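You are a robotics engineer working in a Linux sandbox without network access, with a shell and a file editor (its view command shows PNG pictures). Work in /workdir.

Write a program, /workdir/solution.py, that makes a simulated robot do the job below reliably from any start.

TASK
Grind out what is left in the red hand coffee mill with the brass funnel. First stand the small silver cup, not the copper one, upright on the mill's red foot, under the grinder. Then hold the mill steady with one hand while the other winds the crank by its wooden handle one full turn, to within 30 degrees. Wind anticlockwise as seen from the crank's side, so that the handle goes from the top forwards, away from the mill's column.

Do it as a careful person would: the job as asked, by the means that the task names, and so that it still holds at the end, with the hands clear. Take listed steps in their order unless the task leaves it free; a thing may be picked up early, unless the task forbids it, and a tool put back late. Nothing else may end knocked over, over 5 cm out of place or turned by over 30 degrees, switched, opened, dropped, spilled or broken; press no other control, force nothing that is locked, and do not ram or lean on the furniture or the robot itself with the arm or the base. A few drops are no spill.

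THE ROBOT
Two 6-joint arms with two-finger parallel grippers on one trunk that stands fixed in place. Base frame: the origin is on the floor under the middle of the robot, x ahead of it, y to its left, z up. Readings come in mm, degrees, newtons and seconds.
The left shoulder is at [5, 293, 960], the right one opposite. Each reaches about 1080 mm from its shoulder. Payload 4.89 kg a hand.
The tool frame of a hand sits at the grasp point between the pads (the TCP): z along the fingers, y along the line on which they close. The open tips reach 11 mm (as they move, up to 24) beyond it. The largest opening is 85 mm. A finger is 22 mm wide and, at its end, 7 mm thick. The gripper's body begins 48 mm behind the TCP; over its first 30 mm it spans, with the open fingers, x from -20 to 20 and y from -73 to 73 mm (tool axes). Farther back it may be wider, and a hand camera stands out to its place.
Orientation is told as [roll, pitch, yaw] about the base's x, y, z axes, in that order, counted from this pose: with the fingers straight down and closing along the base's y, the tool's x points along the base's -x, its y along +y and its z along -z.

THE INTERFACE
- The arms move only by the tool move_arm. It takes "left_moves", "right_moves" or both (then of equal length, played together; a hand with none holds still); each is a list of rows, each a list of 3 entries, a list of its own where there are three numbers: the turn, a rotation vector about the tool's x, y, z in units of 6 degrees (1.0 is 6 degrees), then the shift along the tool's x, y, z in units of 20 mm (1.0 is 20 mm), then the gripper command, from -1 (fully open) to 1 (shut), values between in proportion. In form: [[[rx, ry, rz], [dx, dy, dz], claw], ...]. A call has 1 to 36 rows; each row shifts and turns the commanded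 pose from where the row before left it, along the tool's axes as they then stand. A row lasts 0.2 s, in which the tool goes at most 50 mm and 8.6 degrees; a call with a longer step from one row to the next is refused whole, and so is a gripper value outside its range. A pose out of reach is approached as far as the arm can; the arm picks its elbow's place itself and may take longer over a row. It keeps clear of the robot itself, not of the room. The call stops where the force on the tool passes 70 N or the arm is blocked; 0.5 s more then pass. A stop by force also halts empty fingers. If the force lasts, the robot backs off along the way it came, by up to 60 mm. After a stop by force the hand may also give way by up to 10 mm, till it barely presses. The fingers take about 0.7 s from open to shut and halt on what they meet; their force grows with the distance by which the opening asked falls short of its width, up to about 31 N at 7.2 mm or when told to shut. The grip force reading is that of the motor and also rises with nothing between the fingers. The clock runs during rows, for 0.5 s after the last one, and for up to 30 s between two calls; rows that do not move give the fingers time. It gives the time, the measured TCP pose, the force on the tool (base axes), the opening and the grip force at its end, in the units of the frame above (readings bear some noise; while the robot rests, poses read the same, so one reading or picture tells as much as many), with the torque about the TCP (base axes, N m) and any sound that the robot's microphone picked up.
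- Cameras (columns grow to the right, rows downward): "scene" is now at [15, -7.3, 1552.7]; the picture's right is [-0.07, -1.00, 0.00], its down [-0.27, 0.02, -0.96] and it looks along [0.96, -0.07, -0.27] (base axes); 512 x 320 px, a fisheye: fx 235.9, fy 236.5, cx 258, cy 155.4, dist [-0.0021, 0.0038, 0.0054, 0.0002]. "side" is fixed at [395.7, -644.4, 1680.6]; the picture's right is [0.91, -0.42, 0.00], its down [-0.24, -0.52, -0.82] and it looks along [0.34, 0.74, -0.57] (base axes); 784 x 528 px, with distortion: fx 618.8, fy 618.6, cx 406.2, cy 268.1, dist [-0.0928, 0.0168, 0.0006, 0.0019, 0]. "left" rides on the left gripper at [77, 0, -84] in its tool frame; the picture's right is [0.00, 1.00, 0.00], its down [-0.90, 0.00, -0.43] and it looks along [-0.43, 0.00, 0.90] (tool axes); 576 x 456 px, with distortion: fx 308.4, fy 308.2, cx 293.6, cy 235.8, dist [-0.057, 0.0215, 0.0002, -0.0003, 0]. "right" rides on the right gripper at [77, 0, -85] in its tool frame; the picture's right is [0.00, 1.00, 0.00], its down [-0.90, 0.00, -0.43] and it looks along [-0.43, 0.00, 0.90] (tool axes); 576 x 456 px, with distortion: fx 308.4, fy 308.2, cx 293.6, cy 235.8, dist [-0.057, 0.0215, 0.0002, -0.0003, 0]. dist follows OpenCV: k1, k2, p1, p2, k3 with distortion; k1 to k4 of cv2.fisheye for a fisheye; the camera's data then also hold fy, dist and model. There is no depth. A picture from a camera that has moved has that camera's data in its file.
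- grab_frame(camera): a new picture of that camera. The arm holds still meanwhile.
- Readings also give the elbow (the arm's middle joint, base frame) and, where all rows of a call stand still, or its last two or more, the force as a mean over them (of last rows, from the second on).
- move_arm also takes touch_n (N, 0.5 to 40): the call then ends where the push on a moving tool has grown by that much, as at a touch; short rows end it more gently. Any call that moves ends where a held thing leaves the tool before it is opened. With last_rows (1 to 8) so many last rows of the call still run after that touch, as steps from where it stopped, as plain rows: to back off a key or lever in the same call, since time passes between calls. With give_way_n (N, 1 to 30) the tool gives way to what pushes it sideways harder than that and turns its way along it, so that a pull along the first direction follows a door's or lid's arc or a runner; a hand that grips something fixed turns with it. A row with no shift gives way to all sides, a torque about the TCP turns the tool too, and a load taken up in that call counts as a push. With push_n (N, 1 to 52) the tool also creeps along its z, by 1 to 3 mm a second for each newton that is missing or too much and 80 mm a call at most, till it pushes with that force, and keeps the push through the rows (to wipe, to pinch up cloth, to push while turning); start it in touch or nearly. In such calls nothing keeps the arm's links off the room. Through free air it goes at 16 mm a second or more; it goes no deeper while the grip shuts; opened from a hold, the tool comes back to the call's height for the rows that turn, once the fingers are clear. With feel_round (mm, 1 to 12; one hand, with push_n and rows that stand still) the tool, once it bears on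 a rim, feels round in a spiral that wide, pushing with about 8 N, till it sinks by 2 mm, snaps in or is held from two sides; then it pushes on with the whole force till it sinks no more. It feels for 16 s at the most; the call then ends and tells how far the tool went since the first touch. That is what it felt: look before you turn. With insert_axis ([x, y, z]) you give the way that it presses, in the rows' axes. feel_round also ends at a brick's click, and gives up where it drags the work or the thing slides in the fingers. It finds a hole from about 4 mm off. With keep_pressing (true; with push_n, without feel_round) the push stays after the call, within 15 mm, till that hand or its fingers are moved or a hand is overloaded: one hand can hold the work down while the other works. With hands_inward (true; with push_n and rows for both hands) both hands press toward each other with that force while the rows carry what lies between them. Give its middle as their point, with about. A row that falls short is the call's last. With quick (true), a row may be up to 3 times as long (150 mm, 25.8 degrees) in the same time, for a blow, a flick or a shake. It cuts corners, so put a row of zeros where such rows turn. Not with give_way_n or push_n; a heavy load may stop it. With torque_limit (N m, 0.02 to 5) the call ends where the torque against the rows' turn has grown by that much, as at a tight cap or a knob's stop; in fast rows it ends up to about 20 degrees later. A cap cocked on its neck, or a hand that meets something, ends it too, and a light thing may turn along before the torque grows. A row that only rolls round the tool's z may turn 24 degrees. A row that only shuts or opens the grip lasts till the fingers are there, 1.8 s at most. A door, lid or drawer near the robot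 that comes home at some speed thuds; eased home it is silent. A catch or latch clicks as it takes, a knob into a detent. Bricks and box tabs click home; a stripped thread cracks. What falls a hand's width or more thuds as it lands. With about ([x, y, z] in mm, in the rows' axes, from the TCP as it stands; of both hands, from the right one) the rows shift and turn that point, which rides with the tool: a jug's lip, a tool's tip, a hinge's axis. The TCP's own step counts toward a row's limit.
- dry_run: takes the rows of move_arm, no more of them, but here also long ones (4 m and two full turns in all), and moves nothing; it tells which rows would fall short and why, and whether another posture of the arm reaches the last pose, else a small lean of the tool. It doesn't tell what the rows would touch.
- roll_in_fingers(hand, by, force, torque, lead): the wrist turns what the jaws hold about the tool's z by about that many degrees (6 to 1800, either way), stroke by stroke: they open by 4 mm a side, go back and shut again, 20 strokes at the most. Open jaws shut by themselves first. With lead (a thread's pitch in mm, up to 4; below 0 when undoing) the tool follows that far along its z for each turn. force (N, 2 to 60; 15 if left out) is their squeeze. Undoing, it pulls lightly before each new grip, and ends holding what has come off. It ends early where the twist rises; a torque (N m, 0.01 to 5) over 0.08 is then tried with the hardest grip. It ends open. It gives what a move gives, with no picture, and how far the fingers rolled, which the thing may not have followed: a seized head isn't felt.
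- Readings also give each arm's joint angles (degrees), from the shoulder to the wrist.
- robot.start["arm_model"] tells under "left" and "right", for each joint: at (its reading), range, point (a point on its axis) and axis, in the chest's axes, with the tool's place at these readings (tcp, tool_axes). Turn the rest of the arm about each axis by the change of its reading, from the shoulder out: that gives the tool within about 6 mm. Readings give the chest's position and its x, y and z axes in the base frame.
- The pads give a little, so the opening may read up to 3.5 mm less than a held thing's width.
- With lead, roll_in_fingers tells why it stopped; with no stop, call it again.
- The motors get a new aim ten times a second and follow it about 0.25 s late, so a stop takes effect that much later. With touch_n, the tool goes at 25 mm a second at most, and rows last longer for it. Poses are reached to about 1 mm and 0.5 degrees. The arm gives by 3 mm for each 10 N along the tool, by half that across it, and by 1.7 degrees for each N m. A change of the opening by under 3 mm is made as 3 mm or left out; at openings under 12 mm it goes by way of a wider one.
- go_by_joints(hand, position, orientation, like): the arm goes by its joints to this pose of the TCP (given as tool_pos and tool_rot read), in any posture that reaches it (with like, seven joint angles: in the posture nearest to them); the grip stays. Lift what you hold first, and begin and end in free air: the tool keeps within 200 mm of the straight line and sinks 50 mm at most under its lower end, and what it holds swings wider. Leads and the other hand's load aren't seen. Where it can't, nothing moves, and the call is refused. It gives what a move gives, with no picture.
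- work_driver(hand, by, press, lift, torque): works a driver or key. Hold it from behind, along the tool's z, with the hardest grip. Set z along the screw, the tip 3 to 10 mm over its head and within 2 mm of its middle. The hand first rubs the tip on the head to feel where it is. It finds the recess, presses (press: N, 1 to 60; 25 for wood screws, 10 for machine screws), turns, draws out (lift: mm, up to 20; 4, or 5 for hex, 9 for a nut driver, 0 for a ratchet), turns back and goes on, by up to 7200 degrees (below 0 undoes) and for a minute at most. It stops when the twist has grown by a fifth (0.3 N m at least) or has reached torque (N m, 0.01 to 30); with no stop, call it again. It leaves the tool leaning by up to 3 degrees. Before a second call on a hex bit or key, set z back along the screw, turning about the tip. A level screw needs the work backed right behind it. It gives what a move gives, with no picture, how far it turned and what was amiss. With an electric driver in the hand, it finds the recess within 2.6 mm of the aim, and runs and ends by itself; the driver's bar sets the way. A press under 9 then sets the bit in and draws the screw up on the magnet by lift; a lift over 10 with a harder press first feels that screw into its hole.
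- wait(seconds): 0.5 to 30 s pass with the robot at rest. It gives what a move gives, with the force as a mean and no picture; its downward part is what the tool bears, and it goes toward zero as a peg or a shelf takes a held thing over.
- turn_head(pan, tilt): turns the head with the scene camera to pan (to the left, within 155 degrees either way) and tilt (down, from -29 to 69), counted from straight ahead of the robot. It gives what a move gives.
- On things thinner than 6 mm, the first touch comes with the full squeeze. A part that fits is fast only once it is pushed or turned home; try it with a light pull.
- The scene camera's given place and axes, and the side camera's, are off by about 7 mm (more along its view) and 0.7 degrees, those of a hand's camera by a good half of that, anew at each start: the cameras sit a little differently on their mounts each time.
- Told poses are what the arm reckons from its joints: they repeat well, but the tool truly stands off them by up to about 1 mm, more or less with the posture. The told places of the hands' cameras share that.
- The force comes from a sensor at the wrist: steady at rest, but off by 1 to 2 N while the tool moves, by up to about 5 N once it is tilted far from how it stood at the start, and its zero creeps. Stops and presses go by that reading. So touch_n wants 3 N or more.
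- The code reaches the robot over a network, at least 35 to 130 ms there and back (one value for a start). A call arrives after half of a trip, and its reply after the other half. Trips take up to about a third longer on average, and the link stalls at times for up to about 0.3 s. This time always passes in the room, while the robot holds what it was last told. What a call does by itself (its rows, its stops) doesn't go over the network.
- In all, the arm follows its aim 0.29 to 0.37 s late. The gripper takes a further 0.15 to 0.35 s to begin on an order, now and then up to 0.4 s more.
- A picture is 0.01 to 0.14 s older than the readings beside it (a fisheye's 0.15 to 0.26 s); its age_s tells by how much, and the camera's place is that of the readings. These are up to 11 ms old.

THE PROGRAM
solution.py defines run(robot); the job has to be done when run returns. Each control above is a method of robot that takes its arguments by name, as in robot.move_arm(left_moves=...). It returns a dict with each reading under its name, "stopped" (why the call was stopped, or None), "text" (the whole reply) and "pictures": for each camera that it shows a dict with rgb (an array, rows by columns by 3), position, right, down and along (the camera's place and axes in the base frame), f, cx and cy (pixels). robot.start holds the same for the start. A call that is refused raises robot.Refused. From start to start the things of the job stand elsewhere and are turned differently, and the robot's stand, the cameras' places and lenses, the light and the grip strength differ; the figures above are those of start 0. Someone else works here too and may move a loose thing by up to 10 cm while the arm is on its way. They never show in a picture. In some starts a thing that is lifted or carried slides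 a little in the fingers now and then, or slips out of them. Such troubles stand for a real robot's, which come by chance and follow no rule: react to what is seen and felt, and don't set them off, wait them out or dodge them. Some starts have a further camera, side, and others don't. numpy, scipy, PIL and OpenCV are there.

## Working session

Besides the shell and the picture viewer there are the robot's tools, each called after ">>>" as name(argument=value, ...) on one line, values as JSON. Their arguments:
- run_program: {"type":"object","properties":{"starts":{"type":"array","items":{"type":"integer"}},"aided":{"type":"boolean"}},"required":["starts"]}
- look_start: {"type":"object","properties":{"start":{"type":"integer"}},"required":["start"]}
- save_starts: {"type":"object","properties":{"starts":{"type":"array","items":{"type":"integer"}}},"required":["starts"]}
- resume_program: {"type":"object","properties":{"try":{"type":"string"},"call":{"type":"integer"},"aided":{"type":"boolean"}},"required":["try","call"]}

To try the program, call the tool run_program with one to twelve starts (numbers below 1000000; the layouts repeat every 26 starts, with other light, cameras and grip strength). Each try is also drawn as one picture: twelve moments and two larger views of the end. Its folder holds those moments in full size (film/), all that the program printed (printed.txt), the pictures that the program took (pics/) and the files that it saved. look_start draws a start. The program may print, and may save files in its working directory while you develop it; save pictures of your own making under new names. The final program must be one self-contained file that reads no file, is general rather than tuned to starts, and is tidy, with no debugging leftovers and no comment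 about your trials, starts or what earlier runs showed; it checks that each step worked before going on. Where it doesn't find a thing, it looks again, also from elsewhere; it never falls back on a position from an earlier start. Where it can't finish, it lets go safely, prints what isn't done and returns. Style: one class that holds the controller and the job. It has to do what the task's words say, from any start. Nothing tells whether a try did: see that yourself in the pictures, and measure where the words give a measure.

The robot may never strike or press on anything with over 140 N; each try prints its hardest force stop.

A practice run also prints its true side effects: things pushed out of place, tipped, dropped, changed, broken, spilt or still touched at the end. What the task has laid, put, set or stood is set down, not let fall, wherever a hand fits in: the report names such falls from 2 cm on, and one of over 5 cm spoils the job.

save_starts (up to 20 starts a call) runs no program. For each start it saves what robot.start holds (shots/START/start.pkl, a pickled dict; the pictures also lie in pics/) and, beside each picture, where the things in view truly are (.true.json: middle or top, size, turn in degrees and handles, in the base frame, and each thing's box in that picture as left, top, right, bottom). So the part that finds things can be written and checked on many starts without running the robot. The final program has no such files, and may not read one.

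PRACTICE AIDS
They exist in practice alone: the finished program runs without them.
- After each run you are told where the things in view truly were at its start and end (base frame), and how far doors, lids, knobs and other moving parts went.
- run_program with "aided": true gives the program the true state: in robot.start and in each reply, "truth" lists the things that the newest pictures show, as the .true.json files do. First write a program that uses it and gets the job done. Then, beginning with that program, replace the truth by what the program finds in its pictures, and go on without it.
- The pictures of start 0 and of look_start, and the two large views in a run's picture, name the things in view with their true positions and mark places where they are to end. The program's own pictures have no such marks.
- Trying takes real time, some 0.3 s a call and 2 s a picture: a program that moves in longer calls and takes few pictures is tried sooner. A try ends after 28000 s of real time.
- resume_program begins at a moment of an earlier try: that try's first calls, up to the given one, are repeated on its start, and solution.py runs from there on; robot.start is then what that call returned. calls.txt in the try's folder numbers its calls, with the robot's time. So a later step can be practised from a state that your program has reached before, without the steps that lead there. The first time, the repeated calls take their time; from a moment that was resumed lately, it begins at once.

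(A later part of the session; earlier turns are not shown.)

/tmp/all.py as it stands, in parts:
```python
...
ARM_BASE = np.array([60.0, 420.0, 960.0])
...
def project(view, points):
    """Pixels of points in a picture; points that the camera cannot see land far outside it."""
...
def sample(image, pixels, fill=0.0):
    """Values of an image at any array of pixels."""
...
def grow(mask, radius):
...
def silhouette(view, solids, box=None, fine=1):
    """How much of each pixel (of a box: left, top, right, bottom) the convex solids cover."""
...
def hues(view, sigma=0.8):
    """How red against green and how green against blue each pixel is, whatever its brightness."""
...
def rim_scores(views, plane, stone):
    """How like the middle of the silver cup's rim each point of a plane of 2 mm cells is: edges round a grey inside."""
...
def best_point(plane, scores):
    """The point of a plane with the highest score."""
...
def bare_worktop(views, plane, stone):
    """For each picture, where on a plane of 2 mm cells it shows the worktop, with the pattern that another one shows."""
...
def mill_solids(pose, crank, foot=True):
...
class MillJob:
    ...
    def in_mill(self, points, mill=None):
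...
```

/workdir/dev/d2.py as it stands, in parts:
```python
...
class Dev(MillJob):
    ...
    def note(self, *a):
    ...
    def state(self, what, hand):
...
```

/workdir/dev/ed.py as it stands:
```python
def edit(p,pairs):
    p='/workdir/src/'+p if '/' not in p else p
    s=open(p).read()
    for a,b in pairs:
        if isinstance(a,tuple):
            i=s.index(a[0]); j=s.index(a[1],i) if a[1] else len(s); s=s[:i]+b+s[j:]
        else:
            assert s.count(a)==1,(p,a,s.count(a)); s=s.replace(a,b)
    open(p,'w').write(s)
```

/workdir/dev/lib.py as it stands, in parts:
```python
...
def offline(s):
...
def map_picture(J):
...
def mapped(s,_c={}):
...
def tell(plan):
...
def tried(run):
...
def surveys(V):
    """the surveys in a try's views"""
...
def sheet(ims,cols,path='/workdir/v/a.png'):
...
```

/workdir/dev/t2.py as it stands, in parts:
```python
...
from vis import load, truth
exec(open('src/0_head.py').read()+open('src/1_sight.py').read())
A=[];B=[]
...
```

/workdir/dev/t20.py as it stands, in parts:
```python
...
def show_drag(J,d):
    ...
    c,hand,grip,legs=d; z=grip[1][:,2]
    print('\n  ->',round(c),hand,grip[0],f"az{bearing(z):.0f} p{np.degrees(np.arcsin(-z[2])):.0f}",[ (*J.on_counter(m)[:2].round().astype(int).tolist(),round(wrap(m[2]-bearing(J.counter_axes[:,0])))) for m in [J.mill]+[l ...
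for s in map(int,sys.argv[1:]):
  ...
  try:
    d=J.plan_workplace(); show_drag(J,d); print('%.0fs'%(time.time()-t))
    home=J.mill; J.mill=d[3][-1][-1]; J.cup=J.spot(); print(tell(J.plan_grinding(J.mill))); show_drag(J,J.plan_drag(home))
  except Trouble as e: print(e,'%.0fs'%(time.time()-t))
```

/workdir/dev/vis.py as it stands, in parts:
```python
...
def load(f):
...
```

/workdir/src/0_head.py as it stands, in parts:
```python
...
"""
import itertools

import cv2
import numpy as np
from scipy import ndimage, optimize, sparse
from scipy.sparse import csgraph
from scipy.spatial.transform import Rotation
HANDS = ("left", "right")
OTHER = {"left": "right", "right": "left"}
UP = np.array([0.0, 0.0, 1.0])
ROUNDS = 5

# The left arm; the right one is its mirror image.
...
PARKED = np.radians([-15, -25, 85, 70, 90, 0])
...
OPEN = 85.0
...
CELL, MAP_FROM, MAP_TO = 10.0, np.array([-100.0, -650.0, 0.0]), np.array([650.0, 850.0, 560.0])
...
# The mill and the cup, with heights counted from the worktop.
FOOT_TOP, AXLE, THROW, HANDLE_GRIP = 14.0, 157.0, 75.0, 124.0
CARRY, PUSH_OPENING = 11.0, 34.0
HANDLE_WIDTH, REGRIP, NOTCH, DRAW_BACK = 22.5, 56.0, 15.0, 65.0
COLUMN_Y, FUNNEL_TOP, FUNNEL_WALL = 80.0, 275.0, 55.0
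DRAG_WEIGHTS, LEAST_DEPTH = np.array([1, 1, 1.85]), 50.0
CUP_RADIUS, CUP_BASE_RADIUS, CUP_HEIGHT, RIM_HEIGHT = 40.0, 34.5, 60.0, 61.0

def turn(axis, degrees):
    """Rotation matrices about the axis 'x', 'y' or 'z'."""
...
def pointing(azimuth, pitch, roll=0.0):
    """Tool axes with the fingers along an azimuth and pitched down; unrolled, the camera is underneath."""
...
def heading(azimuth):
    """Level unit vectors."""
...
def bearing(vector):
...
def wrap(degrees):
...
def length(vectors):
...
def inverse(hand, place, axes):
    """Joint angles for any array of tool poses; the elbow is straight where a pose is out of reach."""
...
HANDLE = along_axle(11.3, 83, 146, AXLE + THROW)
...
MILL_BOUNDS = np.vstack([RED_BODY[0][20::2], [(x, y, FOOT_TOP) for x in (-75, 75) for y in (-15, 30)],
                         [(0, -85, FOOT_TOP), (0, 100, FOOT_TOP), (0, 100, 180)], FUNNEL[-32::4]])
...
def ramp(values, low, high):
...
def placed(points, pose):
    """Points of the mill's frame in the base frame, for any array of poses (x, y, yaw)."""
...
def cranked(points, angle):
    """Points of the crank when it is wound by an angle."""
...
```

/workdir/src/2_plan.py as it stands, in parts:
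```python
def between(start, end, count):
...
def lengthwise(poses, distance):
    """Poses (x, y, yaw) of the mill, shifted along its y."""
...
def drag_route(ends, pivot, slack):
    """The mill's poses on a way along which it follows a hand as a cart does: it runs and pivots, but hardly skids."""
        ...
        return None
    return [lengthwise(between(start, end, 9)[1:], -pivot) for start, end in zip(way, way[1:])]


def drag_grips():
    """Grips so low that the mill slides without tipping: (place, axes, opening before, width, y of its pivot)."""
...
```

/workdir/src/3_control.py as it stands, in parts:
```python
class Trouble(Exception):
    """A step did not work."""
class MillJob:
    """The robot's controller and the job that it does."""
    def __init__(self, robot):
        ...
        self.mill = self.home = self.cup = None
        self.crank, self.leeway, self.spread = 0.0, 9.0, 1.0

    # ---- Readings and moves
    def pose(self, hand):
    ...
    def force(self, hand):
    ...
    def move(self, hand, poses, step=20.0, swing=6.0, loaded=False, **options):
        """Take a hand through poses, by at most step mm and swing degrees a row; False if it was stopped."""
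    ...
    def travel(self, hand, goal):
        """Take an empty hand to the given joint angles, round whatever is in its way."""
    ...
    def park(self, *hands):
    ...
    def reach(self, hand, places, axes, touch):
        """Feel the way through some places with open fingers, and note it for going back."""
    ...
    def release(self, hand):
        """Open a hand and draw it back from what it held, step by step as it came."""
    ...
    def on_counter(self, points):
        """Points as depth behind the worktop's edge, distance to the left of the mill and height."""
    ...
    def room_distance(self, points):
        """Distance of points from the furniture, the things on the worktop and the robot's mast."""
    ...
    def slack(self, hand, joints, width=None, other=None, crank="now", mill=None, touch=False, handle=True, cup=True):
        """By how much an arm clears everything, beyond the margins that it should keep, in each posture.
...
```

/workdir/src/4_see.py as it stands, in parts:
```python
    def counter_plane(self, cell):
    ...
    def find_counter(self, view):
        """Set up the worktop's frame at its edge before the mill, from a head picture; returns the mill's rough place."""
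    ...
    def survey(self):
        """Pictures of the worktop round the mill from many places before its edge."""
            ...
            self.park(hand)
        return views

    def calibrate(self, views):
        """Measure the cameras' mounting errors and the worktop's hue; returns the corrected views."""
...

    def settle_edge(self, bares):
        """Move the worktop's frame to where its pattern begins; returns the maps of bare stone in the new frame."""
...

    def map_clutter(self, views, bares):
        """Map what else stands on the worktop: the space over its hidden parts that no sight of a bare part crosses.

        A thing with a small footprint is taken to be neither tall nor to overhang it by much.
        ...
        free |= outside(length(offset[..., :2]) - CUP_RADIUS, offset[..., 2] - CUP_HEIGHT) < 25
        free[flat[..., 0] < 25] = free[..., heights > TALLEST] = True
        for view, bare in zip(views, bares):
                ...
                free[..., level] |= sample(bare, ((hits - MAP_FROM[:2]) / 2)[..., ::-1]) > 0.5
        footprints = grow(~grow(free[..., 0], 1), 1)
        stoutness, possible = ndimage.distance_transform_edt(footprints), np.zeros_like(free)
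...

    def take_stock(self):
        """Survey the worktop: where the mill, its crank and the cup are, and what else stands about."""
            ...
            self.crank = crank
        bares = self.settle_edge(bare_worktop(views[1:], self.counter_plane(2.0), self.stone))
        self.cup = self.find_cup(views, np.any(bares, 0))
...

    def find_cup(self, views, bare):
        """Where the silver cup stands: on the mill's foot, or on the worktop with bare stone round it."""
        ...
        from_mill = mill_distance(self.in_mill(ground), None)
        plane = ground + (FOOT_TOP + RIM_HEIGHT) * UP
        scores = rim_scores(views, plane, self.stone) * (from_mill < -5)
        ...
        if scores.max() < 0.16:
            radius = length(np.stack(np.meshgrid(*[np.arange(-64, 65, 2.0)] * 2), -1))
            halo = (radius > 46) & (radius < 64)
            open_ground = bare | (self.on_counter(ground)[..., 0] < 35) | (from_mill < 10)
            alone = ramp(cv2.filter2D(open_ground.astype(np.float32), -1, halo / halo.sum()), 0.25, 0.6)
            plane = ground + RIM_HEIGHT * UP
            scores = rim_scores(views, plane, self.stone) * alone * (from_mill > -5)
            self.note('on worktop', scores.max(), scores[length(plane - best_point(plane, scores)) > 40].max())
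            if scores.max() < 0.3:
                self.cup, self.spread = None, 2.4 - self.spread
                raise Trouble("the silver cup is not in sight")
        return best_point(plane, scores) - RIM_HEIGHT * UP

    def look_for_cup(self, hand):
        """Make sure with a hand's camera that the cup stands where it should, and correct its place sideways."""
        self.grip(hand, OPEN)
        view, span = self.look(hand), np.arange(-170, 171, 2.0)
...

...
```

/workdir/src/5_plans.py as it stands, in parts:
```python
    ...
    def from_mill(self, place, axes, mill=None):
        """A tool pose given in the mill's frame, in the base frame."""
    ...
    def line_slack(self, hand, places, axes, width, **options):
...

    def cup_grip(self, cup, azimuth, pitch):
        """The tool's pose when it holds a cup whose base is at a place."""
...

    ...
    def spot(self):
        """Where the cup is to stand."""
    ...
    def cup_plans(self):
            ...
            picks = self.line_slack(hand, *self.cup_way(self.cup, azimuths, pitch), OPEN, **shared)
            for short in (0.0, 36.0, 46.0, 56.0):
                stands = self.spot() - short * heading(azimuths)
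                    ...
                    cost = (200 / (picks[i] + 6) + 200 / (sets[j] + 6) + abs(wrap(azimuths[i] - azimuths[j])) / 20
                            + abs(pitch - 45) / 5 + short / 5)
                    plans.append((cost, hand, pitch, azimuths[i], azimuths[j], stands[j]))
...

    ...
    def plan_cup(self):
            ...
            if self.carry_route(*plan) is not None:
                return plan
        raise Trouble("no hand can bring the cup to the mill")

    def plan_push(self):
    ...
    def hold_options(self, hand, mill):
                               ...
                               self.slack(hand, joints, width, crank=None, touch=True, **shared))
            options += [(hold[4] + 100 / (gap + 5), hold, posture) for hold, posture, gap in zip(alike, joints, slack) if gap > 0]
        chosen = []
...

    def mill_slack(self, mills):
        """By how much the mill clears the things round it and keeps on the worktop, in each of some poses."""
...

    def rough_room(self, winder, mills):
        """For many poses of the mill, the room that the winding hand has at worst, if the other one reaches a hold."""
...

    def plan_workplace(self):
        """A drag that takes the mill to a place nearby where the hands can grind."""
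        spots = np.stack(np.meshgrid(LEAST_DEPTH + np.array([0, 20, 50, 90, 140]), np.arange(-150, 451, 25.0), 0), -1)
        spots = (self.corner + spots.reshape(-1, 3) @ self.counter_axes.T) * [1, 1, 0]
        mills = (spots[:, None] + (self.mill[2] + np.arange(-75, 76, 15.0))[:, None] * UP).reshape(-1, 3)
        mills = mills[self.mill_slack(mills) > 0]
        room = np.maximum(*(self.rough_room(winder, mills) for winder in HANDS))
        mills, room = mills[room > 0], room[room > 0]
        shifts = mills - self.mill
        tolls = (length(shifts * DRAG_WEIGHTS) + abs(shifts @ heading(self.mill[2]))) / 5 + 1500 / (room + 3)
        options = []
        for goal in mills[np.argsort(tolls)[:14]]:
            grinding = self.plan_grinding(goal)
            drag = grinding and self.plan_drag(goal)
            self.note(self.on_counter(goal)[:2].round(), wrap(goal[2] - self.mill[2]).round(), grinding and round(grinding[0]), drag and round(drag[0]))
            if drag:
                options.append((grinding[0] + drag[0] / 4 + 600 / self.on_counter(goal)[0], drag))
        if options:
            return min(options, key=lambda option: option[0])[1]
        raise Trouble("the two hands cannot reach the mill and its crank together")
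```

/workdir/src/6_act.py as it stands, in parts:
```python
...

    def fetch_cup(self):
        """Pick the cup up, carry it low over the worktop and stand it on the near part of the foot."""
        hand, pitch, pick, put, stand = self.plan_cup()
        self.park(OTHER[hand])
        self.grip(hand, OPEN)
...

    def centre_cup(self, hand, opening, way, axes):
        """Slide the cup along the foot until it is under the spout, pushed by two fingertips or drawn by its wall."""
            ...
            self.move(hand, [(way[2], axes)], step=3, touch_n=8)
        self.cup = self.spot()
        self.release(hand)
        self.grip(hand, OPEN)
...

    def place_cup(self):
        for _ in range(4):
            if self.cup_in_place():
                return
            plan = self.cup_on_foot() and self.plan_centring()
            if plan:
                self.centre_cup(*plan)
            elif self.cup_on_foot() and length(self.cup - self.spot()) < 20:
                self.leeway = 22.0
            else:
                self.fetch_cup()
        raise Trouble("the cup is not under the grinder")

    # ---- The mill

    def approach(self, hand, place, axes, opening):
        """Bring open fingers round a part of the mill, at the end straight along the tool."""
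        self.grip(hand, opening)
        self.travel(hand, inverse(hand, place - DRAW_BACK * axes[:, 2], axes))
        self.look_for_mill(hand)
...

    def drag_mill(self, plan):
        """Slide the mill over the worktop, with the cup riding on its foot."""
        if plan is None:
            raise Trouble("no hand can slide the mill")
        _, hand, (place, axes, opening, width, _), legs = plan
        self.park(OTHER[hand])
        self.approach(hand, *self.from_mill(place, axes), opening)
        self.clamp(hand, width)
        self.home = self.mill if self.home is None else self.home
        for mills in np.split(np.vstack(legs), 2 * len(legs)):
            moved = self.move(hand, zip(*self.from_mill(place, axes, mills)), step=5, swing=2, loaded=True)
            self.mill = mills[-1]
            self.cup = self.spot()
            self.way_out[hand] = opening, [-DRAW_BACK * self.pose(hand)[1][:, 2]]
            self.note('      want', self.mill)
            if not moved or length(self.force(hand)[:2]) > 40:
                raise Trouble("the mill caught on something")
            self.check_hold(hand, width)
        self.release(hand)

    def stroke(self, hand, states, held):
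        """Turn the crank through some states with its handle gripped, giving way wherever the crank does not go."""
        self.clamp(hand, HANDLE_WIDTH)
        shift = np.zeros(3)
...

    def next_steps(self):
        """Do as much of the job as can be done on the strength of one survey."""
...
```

```bash
cd /workdir && python - <<'E'
exec(open('dev/ed.py').read())
edit('0_head.py',[
('from scipy import ndimage, optimize, sparse\n','from scipy import ndimage, optimize, sparse, stats\n'),
('ROUNDS = 5\n','ROUNDS, ROUNDS_TO_TIDY = 8, 2\n'),
('DRAG_WEIGHTS, LEAST_DEPTH = np.array([1, 1, 1.85]), 50.0\n','MASS_Y, LEAST_DEPTH, DRAG_WEIGHTS = 20.0, 32.0, np.array([1, 1, 1.85])\n'),
])
edit('3_control.py',[
('        self.crank, self.leeway, self.spread = 0.0, 9.0, 1.0\n','        self.crank, self.leeway, self.spread = 0.0, 6.0, 1.0\n        self.mishaps = []\n'),
])
edit('4_see.py',[
(('    def settle_edge','    def map_clutter'),'''    def settle_edge(self, views):
        """Move the worktop's frame to its edge, just before the line at which the stone's pattern begins."""
        bare = np.any(bare_worktop(views, self.counter_plane(2.0)[:130], self.stone), 0)
        columns = np.flatnonzero(bare.any(0))
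        if len(columns) > 150:
            slope, depth = stats.siegelslopes(MAP_FROM[0] + 2 * bare.argmax(0)[columns], MAP_FROM[1] + 2 * columns)
            self.corner = self.corner + (depth - 10) * self.counter_axes[:, 0]
            self.counter_axes = self.counter_axes @ turn("z", -np.degrees(slope))

'''),
('''        return views

    def settle_edge''','''        self.settle_edge(views[1:])
        return views

    def settle_edge'''),
('bares = self.settle_edge(bare_worktop(views[1:], self.counter_plane(2.0), self.stone))','bares = bare_worktop(views[1:], self.counter_plane(2.0), self.stone)'),
('free[flat[..., 0] < 25] =','free[flat[..., 0] < 30] ='),
(('        plane = ground + (FOOT_TOP + RIM_HEIGHT) * UP','    def look_for_cup'),'''        radius = length(np.stack(np.meshgrid(*[np.arange(-64, 65, 2.0)] * 2), -1))
        halo = (radius > 46) & (radius < 64)
        open_ground = bare | (self.on_counter(ground)[..., 0] < 40) | (from_mill < 10)
        alone = ramp(cv2.filter2D(open_ground.astype(np.float32), -1, halo / halo.sum()), 0.25, 0.6)
        on_foot = rim_scores(views, ground + (FOOT_TOP + RIM_HEIGHT) * UP, self.stone) * (from_mill < -5)
        on_worktop = rim_scores(views, ground + RIM_HEIGHT * UP, self.stone) * alone * (from_mill > -5)
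        self.note('on foot', on_foot.max(), 'on worktop', on_worktop.max())
        if on_foot.max() > 0.07 + 0.4 * max(on_worktop.max() - 0.25, 0):
            return best_point(ground, on_foot) + FOOT_TOP * UP
        if on_worktop.max() > 0.3:
            return best_point(ground, on_worktop)
        self.cup, self.spread = None, 2.4 - self.spread
        raise Trouble("the silver cup is not in sight")

'''),
])
edit('5_plans.py',[
('''    def cup_grip(self''','''    def wariness(self, hand, axes):
        """An extra cost for pointing a hand as it pointed when something went wrong."""
        return sum(12 * (axes[:, 2] @ along > 0.93) for name, along in self.mishaps if name == hand)

    def cup_grip(self'''),
('''            for short in (0.0, 36.0, 46.0, 56.0):''','''            tolls = [self.wariness(hand, pointing(azimuth, pitch)) for azimuth in azimuths]
            for short in (0.0, 36.0, 46.0, 56.0):'''),
('+ abs(pitch - 45) / 5 + short / 5)','+ abs(pitch - 45) / 5 + short / 5 + tolls[i] + tolls[j])'),
('''                return plan
        raise Trouble("no hand can bring the cup to the mill")''','''                return plan
        return None'''),
('''            options += [(hold[4] + 100 / (gap + 5), hold, posture) for hold, posture, gap in zip(alike, joints, slack) if gap > 0]''',
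'''            for i in np.flatnonzero(slack > 0):
                options.append((alike[i][4] + 100 / (slack[i] + 5) + self.wariness(hand, axes[i]), alike[i], joints[i]))'''),
(('    def mill_slack','    def rough_room'),'''    def footing(self, mills):
        """How far behind the worktop's edge the mill's weight stands."""
        return self.on_counter(lengthwise(mills, MASS_Y))[..., 0]

    def mill_slack(self, mills):
        """By how much the mill clears the things round it in each of some poses."""
        bounds = placed(np.vstack([MILL_BOUNDS, cranked(HANDLE[::5], self.crank)]), mills[:, None])
        return self.room_distance(bounds).min(1) - 14

    def drag_slack(self, hand, grip, least_footing, mills):
        joints = inverse(hand, *self.from_mill(*grip[:2], mills))
        arm = self.slack(hand, joints, grip[3], other=(PARKED, OPEN), mill=mills[:, None], touch=True, cup=False)
        return np.minimum.reduce([arm, self.mill_slack(mills), self.footing(mills) - least_footing])

    def plan_drag(self, goal):
        """The cost, hand, grip and the mill's poses of a way to drag it to a goal; or None."""
        ends = np.array([self.mill, [*goal[:2], self.mill[2] + wrap(goal[2] - self.mill[2])]])
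        least_footing = min(60, *self.footing(ends)) - 3
        plans = []
        for hand, grip in itertools.product(HANDS, drag_grips()):
            place, axes, opening, _, pivot = grip
            way, shared = np.array([place - DRAW_BACK * axes[:, 2], place]), dict(other=(PARKED, OPEN), cup=False)
            if any(self.line_slack(hand, *self.from_mill(way, axes, end), opening, mill=end, **shared) < 0 for end in ends):
                continue
            mills = drag_route(ends, pivot, functools.partial(self.drag_slack, hand, grip, least_footing))
            if mills is not None:
                cost = length(np.diff([self.mill, *mills], axis=0) * DRAG_WEIGHTS).sum() / 5
                plans.append((cost + self.wariness(hand, self.from_mill(place, axes)[1]), hand, grip, mills))
        return min(plans, key=lambda plan: plan[0], default=None)

'''),
(('    def plan_workplace',None),'''    def plan_workplace(self):
        """A drag that takes the mill to a place nearby where the hands can grind; or None."""
        depths = LEAST_DEPTH + np.array([0, 15, 35, 60, 100, 150])
        spots = np.stack(np.meshgrid(depths, np.arange(-150, 451, 25.0), 0), -1).reshape(-1, 3)
        spots = (self.corner + spots @ self.counter_axes.T) * [1, 1, 0]
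        mills = (spots[:, None] + (self.mill[2] + np.arange(-70, 71, 10.0))[:, None] * UP).reshape(-1, 3)
        mills = lengthwise(mills, -MASS_Y)
        mills = mills[self.mill_slack(mills) > 0]
        room = np.maximum(*(self.rough_room(winder, mills) for winder in HANDS))
        mills, room = mills[room > 0], room[room > 0]
        shifts = mills - self.mill
        tolls = (length(shifts * DRAG_WEIGHTS) + abs(shifts @ heading(self.mill[2]))) / 8 + 2500 / (self.footing(mills) - 15)
        goals = []
        for i in np.argsort(tolls + 800 / (room + 3))[:30]:
            grinding = self.plan_grinding(mills[i])
            if grinding is not None:
                goals.append((grinding[0] + tolls[i], i))
        for c, i in sorted(goals):
            drag = self.plan_drag(mills[i])
            self.note(self.on_counter(mills[i])[:2].round(), wrap(mills[i][2] - self.mill[2]).round(), round(c - tolls[i]), round(tolls[i]), drag and round(drag[0]))
            if drag is not None:
                return drag
        return None
'''),
])
edit('0_head.py',[('import itertools\n','import functools\nimport itertools\n')])
edit('2_plan.py',[('    return [lengthwise(between(start, end, 9)[1:], -pivot) for start, end in zip(way, way[1:])]',
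'    return lengthwise(np.vstack([between(start, end, 9)[1:] for start, end in zip(way, way[1:])]), -pivot)')])
edit('6_act.py',[
('''    def fetch_cup(self):
        """Pick the cup up, carry it low over the worktop and stand it on the near part of the foot."""
        hand, pitch, pick, put, stand = self.plan_cup()
''','''    def fetch_cup(self, hand, pitch, pick, put, stand):
        """Pick the cup up, carry it low over the worktop and stand it on the foot, as far in as the hand can go."""
'''),
(('    def centre_cup','        self.cup = self.spot()\n        self.release'),'''    def push_cup(self, hand, way, axes):
        """Slide the cup along the foot with two fingertips until it is under the spout."""
        self.park(OTHER[hand])
        self.grip(hand, PUSH_OPENING)
        self.travel(hand, inverse(hand, way[0], axes))
        self.reach(hand, way[1:], axes, 7)
'''),
(('    def place_cup','    # ---- The mill'),'''    def place_cup(self):
        """Bring the cup under the spout; each go at it on the foot makes do with a little less exactness."""
        for _ in range(6):
            if self.cup_in_place():
                self.leeway = MOST_LEEWAY
                return
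            push = None
            if self.cup_on_foot():
                push, self.leeway = self.plan_push(), min(self.leeway + 4, MOST_LEEWAY)
            carry = None if push else self.plan_cup()
            if push:
                self.push_cup(*push)
            elif carry:
                self.fetch_cup(*carry)
            elif not self.cup_on_foot():
                break
        raise Trouble("no hand can bring the cup under the grinder")

'''),
(('    def drag_mill','    def stroke'),'''    def drag_mill(self, plan):
        """Slide the mill over the worktop, so slowly that it does not judder and shake its crank or the cup along."""
        if plan is None:
            raise Trouble("the mill cannot be slid to where it is needed")
        _, hand, (place, axes, opening, width, _), mills = plan
        self.park(OTHER[hand])
        self.approach(hand, *self.from_mill(place, axes), opening)
        self.clamp(hand, width)
        self.home = self.mill if self.home is None else self.home
        for part in np.split(mills, len(mills) // 2):
            moved = self.move(hand, zip(*self.from_mill(place, axes, part)), step=1.6, swing=0.6, loaded=True)
            self.mill = part[-1]
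            self.cup = self.spot()
            self.way_out[hand] = opening, [-DRAW_BACK * self.pose(hand)[1][:, 2]]
            self.note('      want', self.mill)
            if not moved or length(self.force(hand)[:2]) > 40:
                raise Trouble("the mill caught on something")
            self.check_hold(hand, width)
        goal, axes = self.aim[hand]
        self.move(hand, [(goal + (goal - self.pose(hand)[0]) * [1, 1, 0], axes)], step=1.6)
        self.release(hand)

'''),
(('    def next_steps',None),'''    def next_steps(self, giving_up):
        """Do as much of the job as can be done on the strength of one survey."""
        if not giving_up:
            self.place_cup()
        if not (giving_up or self.wound()):
            plan = self.plan_grinding(self.mill)
            if plan is None:
                self.drag_mill(self.plan_workplace())
            else:
                self.grind(plan)
        elif not self.at_home():
            self.drag_mill(self.plan_drag(self.home))

    def work(self):
        """Survey and do what is left, round after round, until a survey shows the job done."""
        for count in range(ROUNDS + ROUNDS_TO_TIDY):
            try:
                self.take_stock()
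                if not self.left_to_do() or count >= ROUNDS and self.at_home():
                    break
                self.next_steps(count >= ROUNDS)
            except (Trouble, self.robot.Refused) as trouble:
                print("Trouble:", trouble)
                self.note('TROUBLE', trouble)
                self.mishaps += [(hand, self.pose(hand)[1][:, 2]) for hand in HANDS if self.way_out[hand]]
                for hand in HANDS:
                    self.release(hand)
        for text in self.left_to_do():
            print("Not done:", text)
'''),
])
edit('0_head.py',[('CARRY, PUSH_OPENING = 11.0, 34.0','CARRY, PUSH_OPENING, MOST_LEEWAY = 11.0, 34.0, 22.0')])
s=open('dev/d2.py').read().replace('centre_cup','push_cup'); open('dev/d2.py','w').write(s)
s=open('dev/t20.py').read().replace("[J.mill]+[l[-1] for l in legs]","[J.mill,*legs[7::8]]").replace("d[3][-1][-1]","d[3][-1]").replace("    home=J.mill;","    if d is None: continue\n    home=J.mill;"); open('dev/t20.py','w').write(s)
E
cat > dev/t9.py <<'E'
exec(open('dev/lib.py').read())
import os
MillJob.note=lambda *a:0
out={}
for s in range(26):
  runs=sorted(r for r in glob.glob('runs/0*_start*') if int(r.split('start')[1])%26==s and int(r[5:8])>=17 and glob.glob(r+'/state.pkl') and r[5:8]!='020')
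  if runs:
    J,V=tried(runs[-1][5:]); V=surveys(V)[0]; _,_,_,J.mill,C=J.maps[0]; J.crank=0.
  else:
    J,d=offline(s); V=d['views']; C=J.cup
  J.find_counter(V[0]); J.settle_edge(V[1:]); B=bare_worktop(V[1:],J.counter_plane(2.0),J.stone)
  try: J.cup=J.find_cup(V,np.any(B,0))
  except Trouble: J.cup=C; print('NOT FOUND',end='')
  print(s,round(J.corner@heading(round(bearing(J.counter_axes[:,0])/45)*45)),round(length(J.cup-C)),end=' | ',flush=True); J.map_clutter(V[1:],B); out[s]=(J.corner,J.counter_axes,J.clutter,J.mill,J.cup)
pickle.dump(out,open('data/maps.pkl','wb'))
E
time python dev/t9.py; time python dev/t20.py 9 0 15 4 5 2>&1 | cut -c1-700
```

```text
0 603 0 | 1 594 0 | 2 696 0 | 3 745 0 | 4 799 0 | 5 801 0 | 6 599 0 | 7 597 1 | 8 646 0 | 9 906 2 | 10 594 1 | 11 650 0 | 12 652 0 | 13 699 0 | 14 746 0 | 15 602 0 | 16 746 0 | 17 697 0 | 18 746 0 | 19 646 0 | 20 648 1 | 21 695 1 | 22 602 1 | 23 652 0 | 24 702 2 | 25 599 0 | == 9
NO DRAG
1s
== 0
[119.  16.] -50.0 84 35 75 | 
  -> 75 left [  0. -24. 142.] az90 p12 [(125, 1, -91), (42, 62, -111), (50, 156, -141), (119, 16, -141)]
59s
84 left hold [-54.  11. 273.] az75 p65 w6 | * 0-120(ψ-135 β15) 120-240(ψ-180 β30) 240-360(ψ135 β15) *

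  -> 75 left [  0. -24. 142.] az90 p12 [(119, 16, -141), (50, 156, -141), (42, 62, -111), (125, 1, -91)]
== 15
[119. -10.] -20.0 93 33 51 | 
  -> 51 left [  0. -24. 142.] az90 p22 [(169, -3, -118), (54, 22, -118), (84, 60, -138), (119, -10, -138)]
18s
93 left hold [-28. -48. 274.] az0 p90 w6 | * 0-30(ψ-150 β0) 30-120(ψ-150 β15) 120-240(ψ-180 β30) 240-360(ψ135 β15) *

  -> 51 left [  0. -24. 142.] az90 p22 [(119, -10, -138), (84, 60, -138), (54, 22, -118), (169, -3, -118)]
== 4
[ 99. 119.] -10.0 84 85 105 | 
  -> 105 right [ 17.  80. 100.] az180 p22 [(285, 3, 171), (284, 145, 176), (205, 206, 116), (82, 181, 116), (99, 119, 161)]
16s
84 right hold [  0.  83. 168.] az-90 p25 w60 | * 0-120(ψ-120 β15) 120-240(ψ-180 β30) 240-315(ψ135 β15) 315-360(ψ135 β0) *

  -> 105 right [ 17.  80. 100.] az180 p22 [(99, 119, 161), (82, 181, 116), (205, 206, 116), (284, 145, 176), (285, 3, 171)]
== 5
[ 75. 343.] 40.0 84 139 119 | 
  -> 119 right [ 17.  80. 100.] az180 p22 [(207, 8, 116), (253, -3, -169), (114, 339, -169), (75, 343, 156)]
17s
84 right hold [  0.  83. 168.] az-90 p25 w60 | * 0-120(ψ-135 β15) 120-240(ψ-180 β30) 240-315(ψ150 β15) 315-360(ψ150 β0) *

  -> 119 right [ 17.  80. 100.] az180 p22 [(75, 343, 156), (114, 339, -169), (253, -3, -169), (207, 8, 116)]
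real	1m48.387s
user	1m48.138s
sys	0m3.160s

real	1m58.038s
user	1m47.026s
sys	0m11.171s
```

```bash
cd /workdir && cat > dev/t22.py <<'E'
exec(open('/workdir/dev/lib.py').read())
J=mapped(9); J.cup=None
print(J.corner, bearing(J.counter_axes[:,0]), J.mill, J.on_counter(ARM_BASE))
for true in (46,40,34,28):
  for aside in (300,340,380):
    for yaw in (172,178,184):
      p=(900+true)*heading(-45); p=p+(aside-J.on_counter(p)[1])*heading(45); m=np.array([p[0],p[1],-45+yaw])
      g=J.plan_grinding(m)
      print(true,aside,yaw,'est',round(float(J.footing(m))),'clear',J.mill_slack(m[None]).round(),'room',J.rough_room('left',m[None]).round(),tell(g)[:200])
E
time python dev/t22.py | sed 's/np.float64//g'
```

```text
[ 599.48496803 -682.13059423  915.        ] -45.148089634431074 [ 786.         -877.          137.00854598] [-1161.8219228   394.8489549    45.       ]
46 300 172 est 36 clear [57.] room [-1.] NONE
46 300 178 est 38 clear [57.] room [-1.] NONE
46 300 184 est 40 clear [59.] room [-1.] NONE
46 340 172 est 36 clear [18.] room [-1.] NONE
46 340 178 est 38 clear [18.] room [-1.] NONE
46 340 184 est 40 clear [21.] room [-1.] NONE
46 380 172 est 36 clear [-15.] room [-1.] NONE
46 380 178 est 38 clear [-14.] room [-1.] NONE
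46 380 184 est 40 clear [-14.] room [-1.] NONE
40 300 172 est 30 clear [58.] room [-1.] NONE
40 300 178 est 32 clear [58.] room [-1.] NONE
40 300 184 est 34 clear [60.] room [-1.] NONE
40 340 172 est 30 clear [18.] room [1.] NONE
40 340 178 est 32 clear [20.] room [1.] 133 right hold [  0.  83. 168.] az-90 p25 w60 | * 0-30(ψ0 β15) 30-105(ψ-60 β15) 105-165(ψ-120 β30) 165-240(ψ165 β30) 240-300(ψ105 β15) 300-345(ψ45 β15) 345-360(ψ15 β15) *
40 340 184 est 34 clear [24.] room [-1.] NONE
40 380 172 est 30 clear [-14.] room [-1.] NONE
40 380 178 est 32 clear [-14.] room [6.] 112 right hold [  0.  83. 168.] az-90 p25 w60 | * 0-45(ψ-30 β15) 45-105(ψ-75 β15) 105-180(ψ-135 β30) 180-255(ψ150 β30) 255-315(ψ75 β15) 315-360(ψ15 β15) *
40 380 184 est 34 clear [-11.] room [10.] NONE
34 300 172 est 24 clear [58.] room [22.] 104 right hold [  0.  83. 168.] az-90 p25 w60 | * 0-45(ψ-45 β15) 45-105(ψ-90 β15) 105-165(ψ-135 β30) 165-240(ψ165 β30) 240-300(ψ120 β15) 300-360(ψ15 β15) *
34 300 178 est 26 clear [59.] room [20.] 105 right hold [  0.  83. 168.] az-90 p25 w60 | * 0-75(ψ-15 β15) 75-120(ψ-135 β15) 120-180(ψ-150 β30) 180-255(ψ150 β30) 255-315(ψ90 β15) 315-360(ψ45 β15) *
34 300 184 est 28 clear [60.] room [-1.] NONE
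34 340 172 est 24 clear [20.] room [22.] 99 right hold [  0.  83. 168.] az-90 p25 w60 | * 0-60(ψ-60 β15) 60-120(ψ-105 β15) 120-210(ψ-165 β30) 210-285(ψ105 β30) 285-360(ψ15 β15) *
34 340 178 est 26 clear [22.] room [24.] 97 right hold [  0.  83. 168.] az-90 p25 w60 | * 0-90(ψ-30 β15) 90-150(ψ-120 β30) 150-240(ψ165 β30) 240-300(ψ120 β15) 300-360(ψ45 β15) *
34 340 184 est 28 clear [24.] room [12.] 116 right hold [  0.  83. 168.] az-90 p25 w60 | * 0-60(ψ-150 β-15) 60-120(ψ-120 β15) 120-165(ψ-150 β30) 165-240(ψ165 β30) 240-270(ψ135 β15) 270-300(ψ105 β15) 300-330(ψ90 β15) 330-360(ψ60 β15) *
34 380 172 est 24 clear [-13.] room [16.] 98 right hold [  0.  83. 110.] az-90 p15 w60 | * 0-60(ψ-75 β15) 60-120(ψ-105 β15) 120-210(ψ-165 β30) 210-285(ψ105 β30) 285-360(ψ15 β15) *
34 380 178 est 26 clear [-14.] room [25.] 94 right hold [  0.  83. 168.] az-90 p25 w60 | * 0-90(ψ-45 β15) 90-150(ψ-120 β30) 150-240(ψ165 β30) 240-300(ψ135 β15) 300-360(ψ135 β0) *
34 380 184 est 28 clear [-16.] room [24.] 98 right hold [  0.  83. 168.] az-90 p25 w60 | * 0-75(ψ-15 β15) 75-150(ψ-105 β30) 150-240(ψ-180 β30) 240-300(ψ120 β15) 300-360(ψ60 β15) *
28 300 172 est 18 clear [59.] room [24.] 91 right hold [  0.  83. 168.] az-90 p25 w60 | * 0-90(ψ-60 β15) 90-165(ψ-135 β30) 165-240(ψ165 β30) 240-300(ψ135 β15) 300-360(ψ135 β0) *
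28 300 178 est 20 clear [61.] room [24.] 94 right hold [  0.  83. 168.] az-90 p25 w60 | * 0-60(ψ-135 β0) 60-120(ψ-135 β15) 120-210(ψ-165 β30) 210-270(ψ135 β30) 270-360(ψ75 β15) *
28 300 184 est 22 clear [58.] room [7.] 115 right hold [  0.  83. 168.] az-90 p25 w60 | * 0-75(ψ0 β15) 75-150(ψ-105 β30) 150-240(ψ-180 β30) 240-285(ψ120 β15) 285-315(ψ105 β15) 315-360(ψ75 β15) *
28 340 172 est 18 clear [22.] room [24.] 89 right hold [  0.  83. 168.] az-90 p25 w60 | * 0-120(ψ-90 β15) 120-240(ψ-180 β30) 240-300(ψ135 β15) 300-360(ψ135 β0) *
28 340 178 est 20 clear [25.] room [25.] 89 right hold [  0.  83. 168.] az-90 p25 w60 | * 0-60(ψ-135 β0) 60-120(ψ-135 β15) 120-195(ψ-165 β30) 195-285(ψ135 β30) 285-360(ψ135 β0) *
28 340 184 est 22 clear [22.] room [24.] 90 right hold [  0.  83. 168.] az-90 p25 w60 | * 0-60(ψ-135 β0) 60-105(ψ-135 β15) 105-180(ψ-150 β30) 180-270(ψ150 β30) 270-360(ψ90 β15) *
28 380 172 est 18 clear [-13.] room [24.] 86 right hold [  0.  83. 110.] az-90 p15 w60 | * 0-105(ψ-90 β15) 105-195(ψ-165 β30) 195-255(ψ150 β30) 255-300(ψ135 β15) 300-360(ψ135 β0) *
28 380 178 est 20 clear [-9.] room [25.] 87 right hold [  0.  83. 168.] az-90 p25 w60 | * 0-60(ψ-135 β0) 60-120(ψ-135 β15) 120-240(ψ-180 β30) 240-300(ψ135 β15) 300-360(ψ135 β0) *
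28 380 184 est 22 clear [-16.] room [27.] 89 right hold [  0.  83. 168.] az-90 p25 w60 | * 0-60(ψ-135 β0) 60-105(ψ-135 β15) 105-165(ψ-150 β30) 165-255(ψ165 β30) 255-360(ψ90 β15) *
real	0m12.149s
user	0m11.403s
sys	0m0.944s
```

```bash
cd /workdir && python - <<'E'
exec(open('dev/ed.py').read())
edit('0_head.py',[('MASS_Y, LEAST_DEPTH, DRAG_WEIGHTS = 20.0, 32.0, np.array([1, 1, 1.85])\n','MASS_Y, DRAG_WEIGHTS = 20.0, np.array([1, 1, 1.85])\n'),
('HANDLE_GRIP = 14.0, 157.0, 75.0, 124.0','HANDLE_GRIP = 14.0, 157.0, 75.0, 127.0')])
edit('5_plans.py',[
(('    def plan_workplace','        mills = lengthwise(mills, -MASS_Y)'),'''    def plan_workplace(self, footings, notch):
        """A drag to a place nearby where the hands can grind, with one of some footings; or None."""
        spots = np.stack(np.meshgrid(footings, np.arange(-150, 451, 25.0), 0), -1).reshape(-1, 3)
        spots = (self.corner + spots @ self.counter_axes.T) * [1, 1, 0]
        mills = (spots[:, None] + (self.mill[2] + np.arange(-72, 73, notch))[:, None] * UP).reshape(-1, 3)
'''),
('+ 2500 / (self.footing(mills) - 15)','+ 2500 / self.footing(mills)')])
edit('6_act.py',[('self.drag_mill(self.plan_workplace())','self.drag_mill(self.plan_workplace((55, 75, 100, 135, 185), 12) or self.plan_workplace((27, 35, 45), 4))')])
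s=open('dev/t20.py').read().replace("d=J.plan_workplace();","d=J.plan_workplace((55, 75, 100, 135, 185), 12) or J.plan_workplace((27, 35, 45), 4);"); open('dev/t20.py','w').write(s)
E
time python dev/t20.py 9 0 15 4 5 2>&1 | cut -c1-500; cat src/*.py dev/d2.py > solution.py
```

```text
<string>:42: RuntimeWarning: invalid value encountered in arcsin
== 9
[ 28. 345.] -4.0 89 174 None | [ 26. 345.] 0.0 89 175 None | [ 28. 320.] -4.0 94 172 None | [ 29. 320.] -8.0 95 172 None | [ 29. 345.] -8.0 93 174 None | [ 26. 320.] 0.0 95 172 None | [ 28. 295.] -4.0 99 170 None | [ 29. 295.] -8.0 100 169 None | [ 25. 345.] 4.0 95 175 None | [ 36. 345.] -4.0 119 152 None | [ 29. 270.] -8.0 108 167 None | [ 26. 295.] 0.0 113 170 None | [ 28. 270.] -4.0 117 167 None | [ 30. 320.] -12.0 124 171 None | NO DRAG
7s
== 0
[125.  17.] -60.0 81 35 71 | 
  -> 71 left [  0. -24. 142.] az90 p12 [(125, 1, -91), (53, 2, -91), (90, 123, -151), (125, 17, -151)]
59s
81 left hold [-52. -18. 273.] az105 p65 w6 | * 0-60(ψ-150 β0) 60-180(ψ-150 β30) 180-300(ψ150 β30) 300-360(ψ150 β0) *

  -> 71 left [  0. -24. 142.] az90 p12 [(125, 17, -151), (90, 123, -151), (53, 2, -91), (125, 1, -91)]
== 15
[123.  -9.] -24.0 92 30 62 | 
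  -> 62 left [  0. -24. 142.] az90 p22 [(169, -3, -118), (163, -16, -112), (44, 3, -112), (88, 61, -142), (123, -9, -142)]
18s
92 left hold [-53. -14. 274.] az0 pnan w6 | * 0-120(ψ-150 β15) 120-240(ψ-180 β30) 240-360(ψ135 β15) *

  -> 62 left [  0. -24. 142.] az90 p22 [(123, -9, -142), (88, 61, -142), (44, 3, -112), (163, -16, -112), (169, -3, -118)]
== 4
[107. 169.] -12.0 78 81 94 | 
  -> 94 right [ 17.  80. 100.] az180 p22 [(285, 3, 171), (305, 3, -171), (295, 81, -156), (196, 229, -156), (147, 228, 159), (107, 169, 159)]
18s
78 right hold [  0.  83. 110.] az-90 p15 w60 | * 0-120(ψ-120 β15) 120-240(ψ-180 β30) 240-300(ψ135 β15) 300-360(ψ135 β0) *

  -> 94 right [ 17.  80. 100.] az180 p22 [(107, 169, 159), (147, 228, 159), (196, 229, -156), (295, 81, -156), (305, 3, -171), (285, 3, 171)]
== 5
[ 84. 318.] 36.0 85 117 109 | 
  -> 109 right [ 17.  80. 100.] az180 p22 [(207, 8, 116), (253, -3, -169), (130, 270, -169), (84, 318, 152)]
19s
85 right hold [  0.  83. 168.] az-90 p25 w60 | * 0-120(ψ-120 β15) 120-240(ψ-180 β30) 240-300(ψ135 β15) 300-360(ψ135 β0) *

  -> 109 right [ 17.  80. 100.] az180 p22 [(84, 318, 152), (130, 270, -169), (253, -3, -169), (207, 8, 116)]
real	2m7.701s
user	1m56.849s
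sys	0m11.011s
```

```bash
cd /workdir && cat > dev/t22.py <<'E'
exec(open('/workdir/dev/lib.py').read())
J=mapped(9); J.cup=J.spot()
p=J.corner+J.counter_axes@[28,320,0]; goal=np.array([p[0],p[1],J.mill[2]-4]); ends=np.array([J.mill,goal])
print('mill slack',J.mill_slack(ends))
for g in drag_grips():
    place,axes,opening,_,pivot=g; way=np.array([place-DRAW_BACK*axes[:,2],place])
    print(place,round(bearing(axes[:,2])),axes[2].round(2),[round(float(J.line_slack('right',*J.from_mill(way,axes,e),opening,mill=e,other=(PARKED,OPEN),cup=False))) for e in ends], J.drag_slack('right',g,24,ends).round())
sheet([cv2.resize(map_picture(mapped(9)),None,fx=2,fy=2)],1)
E
time python dev/t22.py | sed 's/np.float64//g'
```

```text
mill slack [10.55998421 39.90958023]
[ 0. 83. 95.] -90 [-0.91  0.   -0.41] [-100, 11] [-64.   3.]
[ 17.  80. 100.] 180 [-0.98  0.   -0.21] [-23, -18] [-22. -18.]
[-17.  80. 100.] 0 [-0.98  0.   -0.21] [-147, -147] [-147. -147.]
[  0. -24. 142.] 90 [-0.98  0.   -0.21] [-147, -147] [-147. -147.]
[ 0. 83. 95.] -90 [ 0.91  0.   -0.41] [-100, 11] [-64.   3.]
[ 17.  80. 100.] 180 [ 0.98  0.   -0.21] [-114, -19] [-114.  -19.]
[-17.  80. 100.] 0 [ 0.98  0.   -0.21] [-147, -147] [-147. -147.]
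[  0. -24. 142.] 90 [ 0.98  0.   -0.21] [-147, -147] [-147. -147.]
[ 0. 83. 95.] -90 [-0.83  0.   -0.56] [-64, 11] [-64.   1.]
[ 17.  80. 100.] 180 [-0.93  0.   -0.37] [-23, 3] [-22.   3.]
[-17.  80. 100.] 0 [-0.93  0.   -0.37] [-147, -147] [-147. -147.]
[  0. -24. 142.] 90 [-0.93  0.   -0.37] [-147, -147] [-147. -147.]
[ 0. 83. 95.] -90 [ 0.83  0.   -0.56] [-64, 11] [-64.   1.]
[ 17.  80. 100.] 180 [ 0.93  0.   -0.37] [-106, 3] [-106.    3.]
[-17.  80. 100.] 0 [ 0.93  0.   -0.37] [-147, -147] [-147. -147.]
[  0. -24. 142.] 90 [ 0.93  0.   -0.37] [-147, -147] [-147. -147.]
real	0m0.844s
user	0m0.871s
sys	0m0.111s
```

View /workdir/v/a.png

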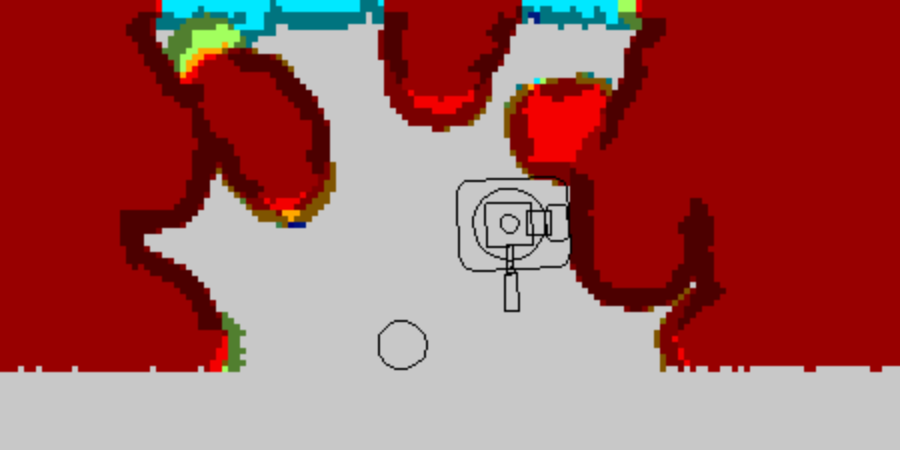

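```bash
cd /workdir && cat > dev/t28.py <<'E'
exec(open('/workdir/dev/lib.py').read())
import json
J=mapped(9)
for f in glob.glob('/workdir/shots/9/pics/*.true.json'):
    d=json.load(open(f)); T=d if isinstance(d,list) else d.get('things',d)
    for t in T:
        c=t.get('centre') or t.get('top'); 
        print(f[-20:-10],t['name'],J.in_mill(np.array(c,float)).round(),t.get('size'),t.get('yaw'))
J2,d=offline(9)
sheet([cv2.resize(v['rgb'],None,fx=.8,fy=.8) for v in d['views'][5:]],3)
E
python dev/t28.py
```

```text
s/000_side grounds cup [ 194. -187.   30.] [80.0, 76.0, 60.0] 1.0
s/000_side coffee mill foot [ 0. -0. 14.] [92.0, 92.0] 137.0
s/000_side coffee mill [  0.   7. 138.] [150.0, 185.0, 275.0] 137.0
s/000_side coffee mill crank [ 99.  -1. 214.] None None
/000_scene grounds cup [ 194. -187.   30.] [80.0, 76.0, 60.0] 1.0
/000_scene coffee mill foot [ 0. -0. 14.] [92.0, 92.0] 137.0
/000_scene coffee mill [  0.   7. 138.] [150.0, 185.0, 275.0] 137.0
/000_scene coffee mill crank [ 99.  -1. 214.] None None
/000_right grounds cup [ 194. -187.   30.] [80.0, 76.0, 60.0] 1.0
/000_right coffee mill foot [ 0. -0. 14.] [92.0, 92.0] 137.0
/000_right coffee mill [  0.   7. 138.] [150.0, 185.0, 275.0] 137.0
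/000_right coffee mill crank [ 99.  -1. 214.] None None
s/000_left grounds cup [ 194. -187.   30.] [80.0, 76.0, 60.0] 1.0
s/000_left coffee mill foot [ 0. -0. 14.] [92.0, 92.0] 137.0
s/000_left coffee mill [  0.   7. 138.] [150.0, 185.0, 275.0] 137.0
s/000_left coffee mill crank [ 99.  -1. 214.] None None
```

View /workdir/v/a.png

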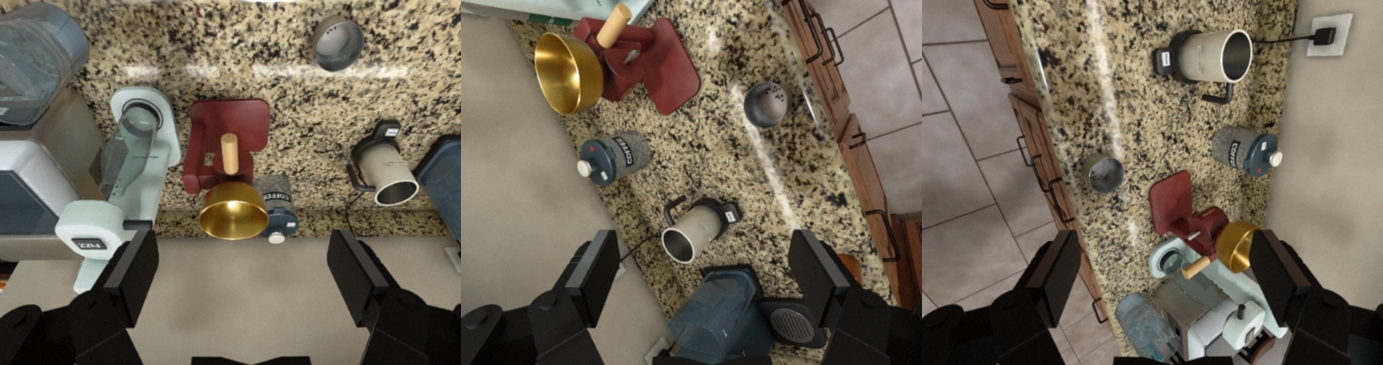

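```bash
cd /workdir && python - <<'E'
exec(open('dev/ed.py').read())
edit('4_see.py',[
('''        """Map what else stands on the worktop: the space over its hidden parts that no sight of a bare part crosses.
''','''        """Map what else stands on the worktop: the space that no sight of bare stone or of the mill's red crosses.
'''),
('''        footprints = grow(''','''            red = (hues(view)[..., 0] > 0.6) * silhouette(view, mill_solids(self.mill, self.crank)[:4]) * view["seen"]
            nearer = length((spots - view["position"])[..., :2]) < length((self.mill - view["position"])[:2])
            free[nearer] |= sample(red, project(view, spots[nearer])) > 0.9
        footprints = grow(''')])
E
cat > dev/t29.py <<'E'
exec(open('/workdir/dev/lib.py').read())
MillJob.note=lambda *a:0
ims=[]
for run in sys.argv[1:]:
    J,V=tried(run); V=surveys(V)[0]; _,_,old,J.mill,J.cup=J.maps[0]; J.crank=0.
    J.corner,J.counter_axes=J.maps[0][:2]; J.clutter=old; ims.append(map_picture(J))
    J.map_clutter(V[1:],bare_worktop(V[1:],J.counter_plane(2.0),J.stone)); ims.append(map_picture(J))
sheet(ims,4)
E
ls -d runs/*start9 runs/*start35 2>/dev/null; python dev/t29.py 019_start4 019_start5 019_start0 019_start15 019_start10 019_start27 019_start32 019_start43
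```

```text
runs/003_start9
runs/008_start9
runs/021_start9
```

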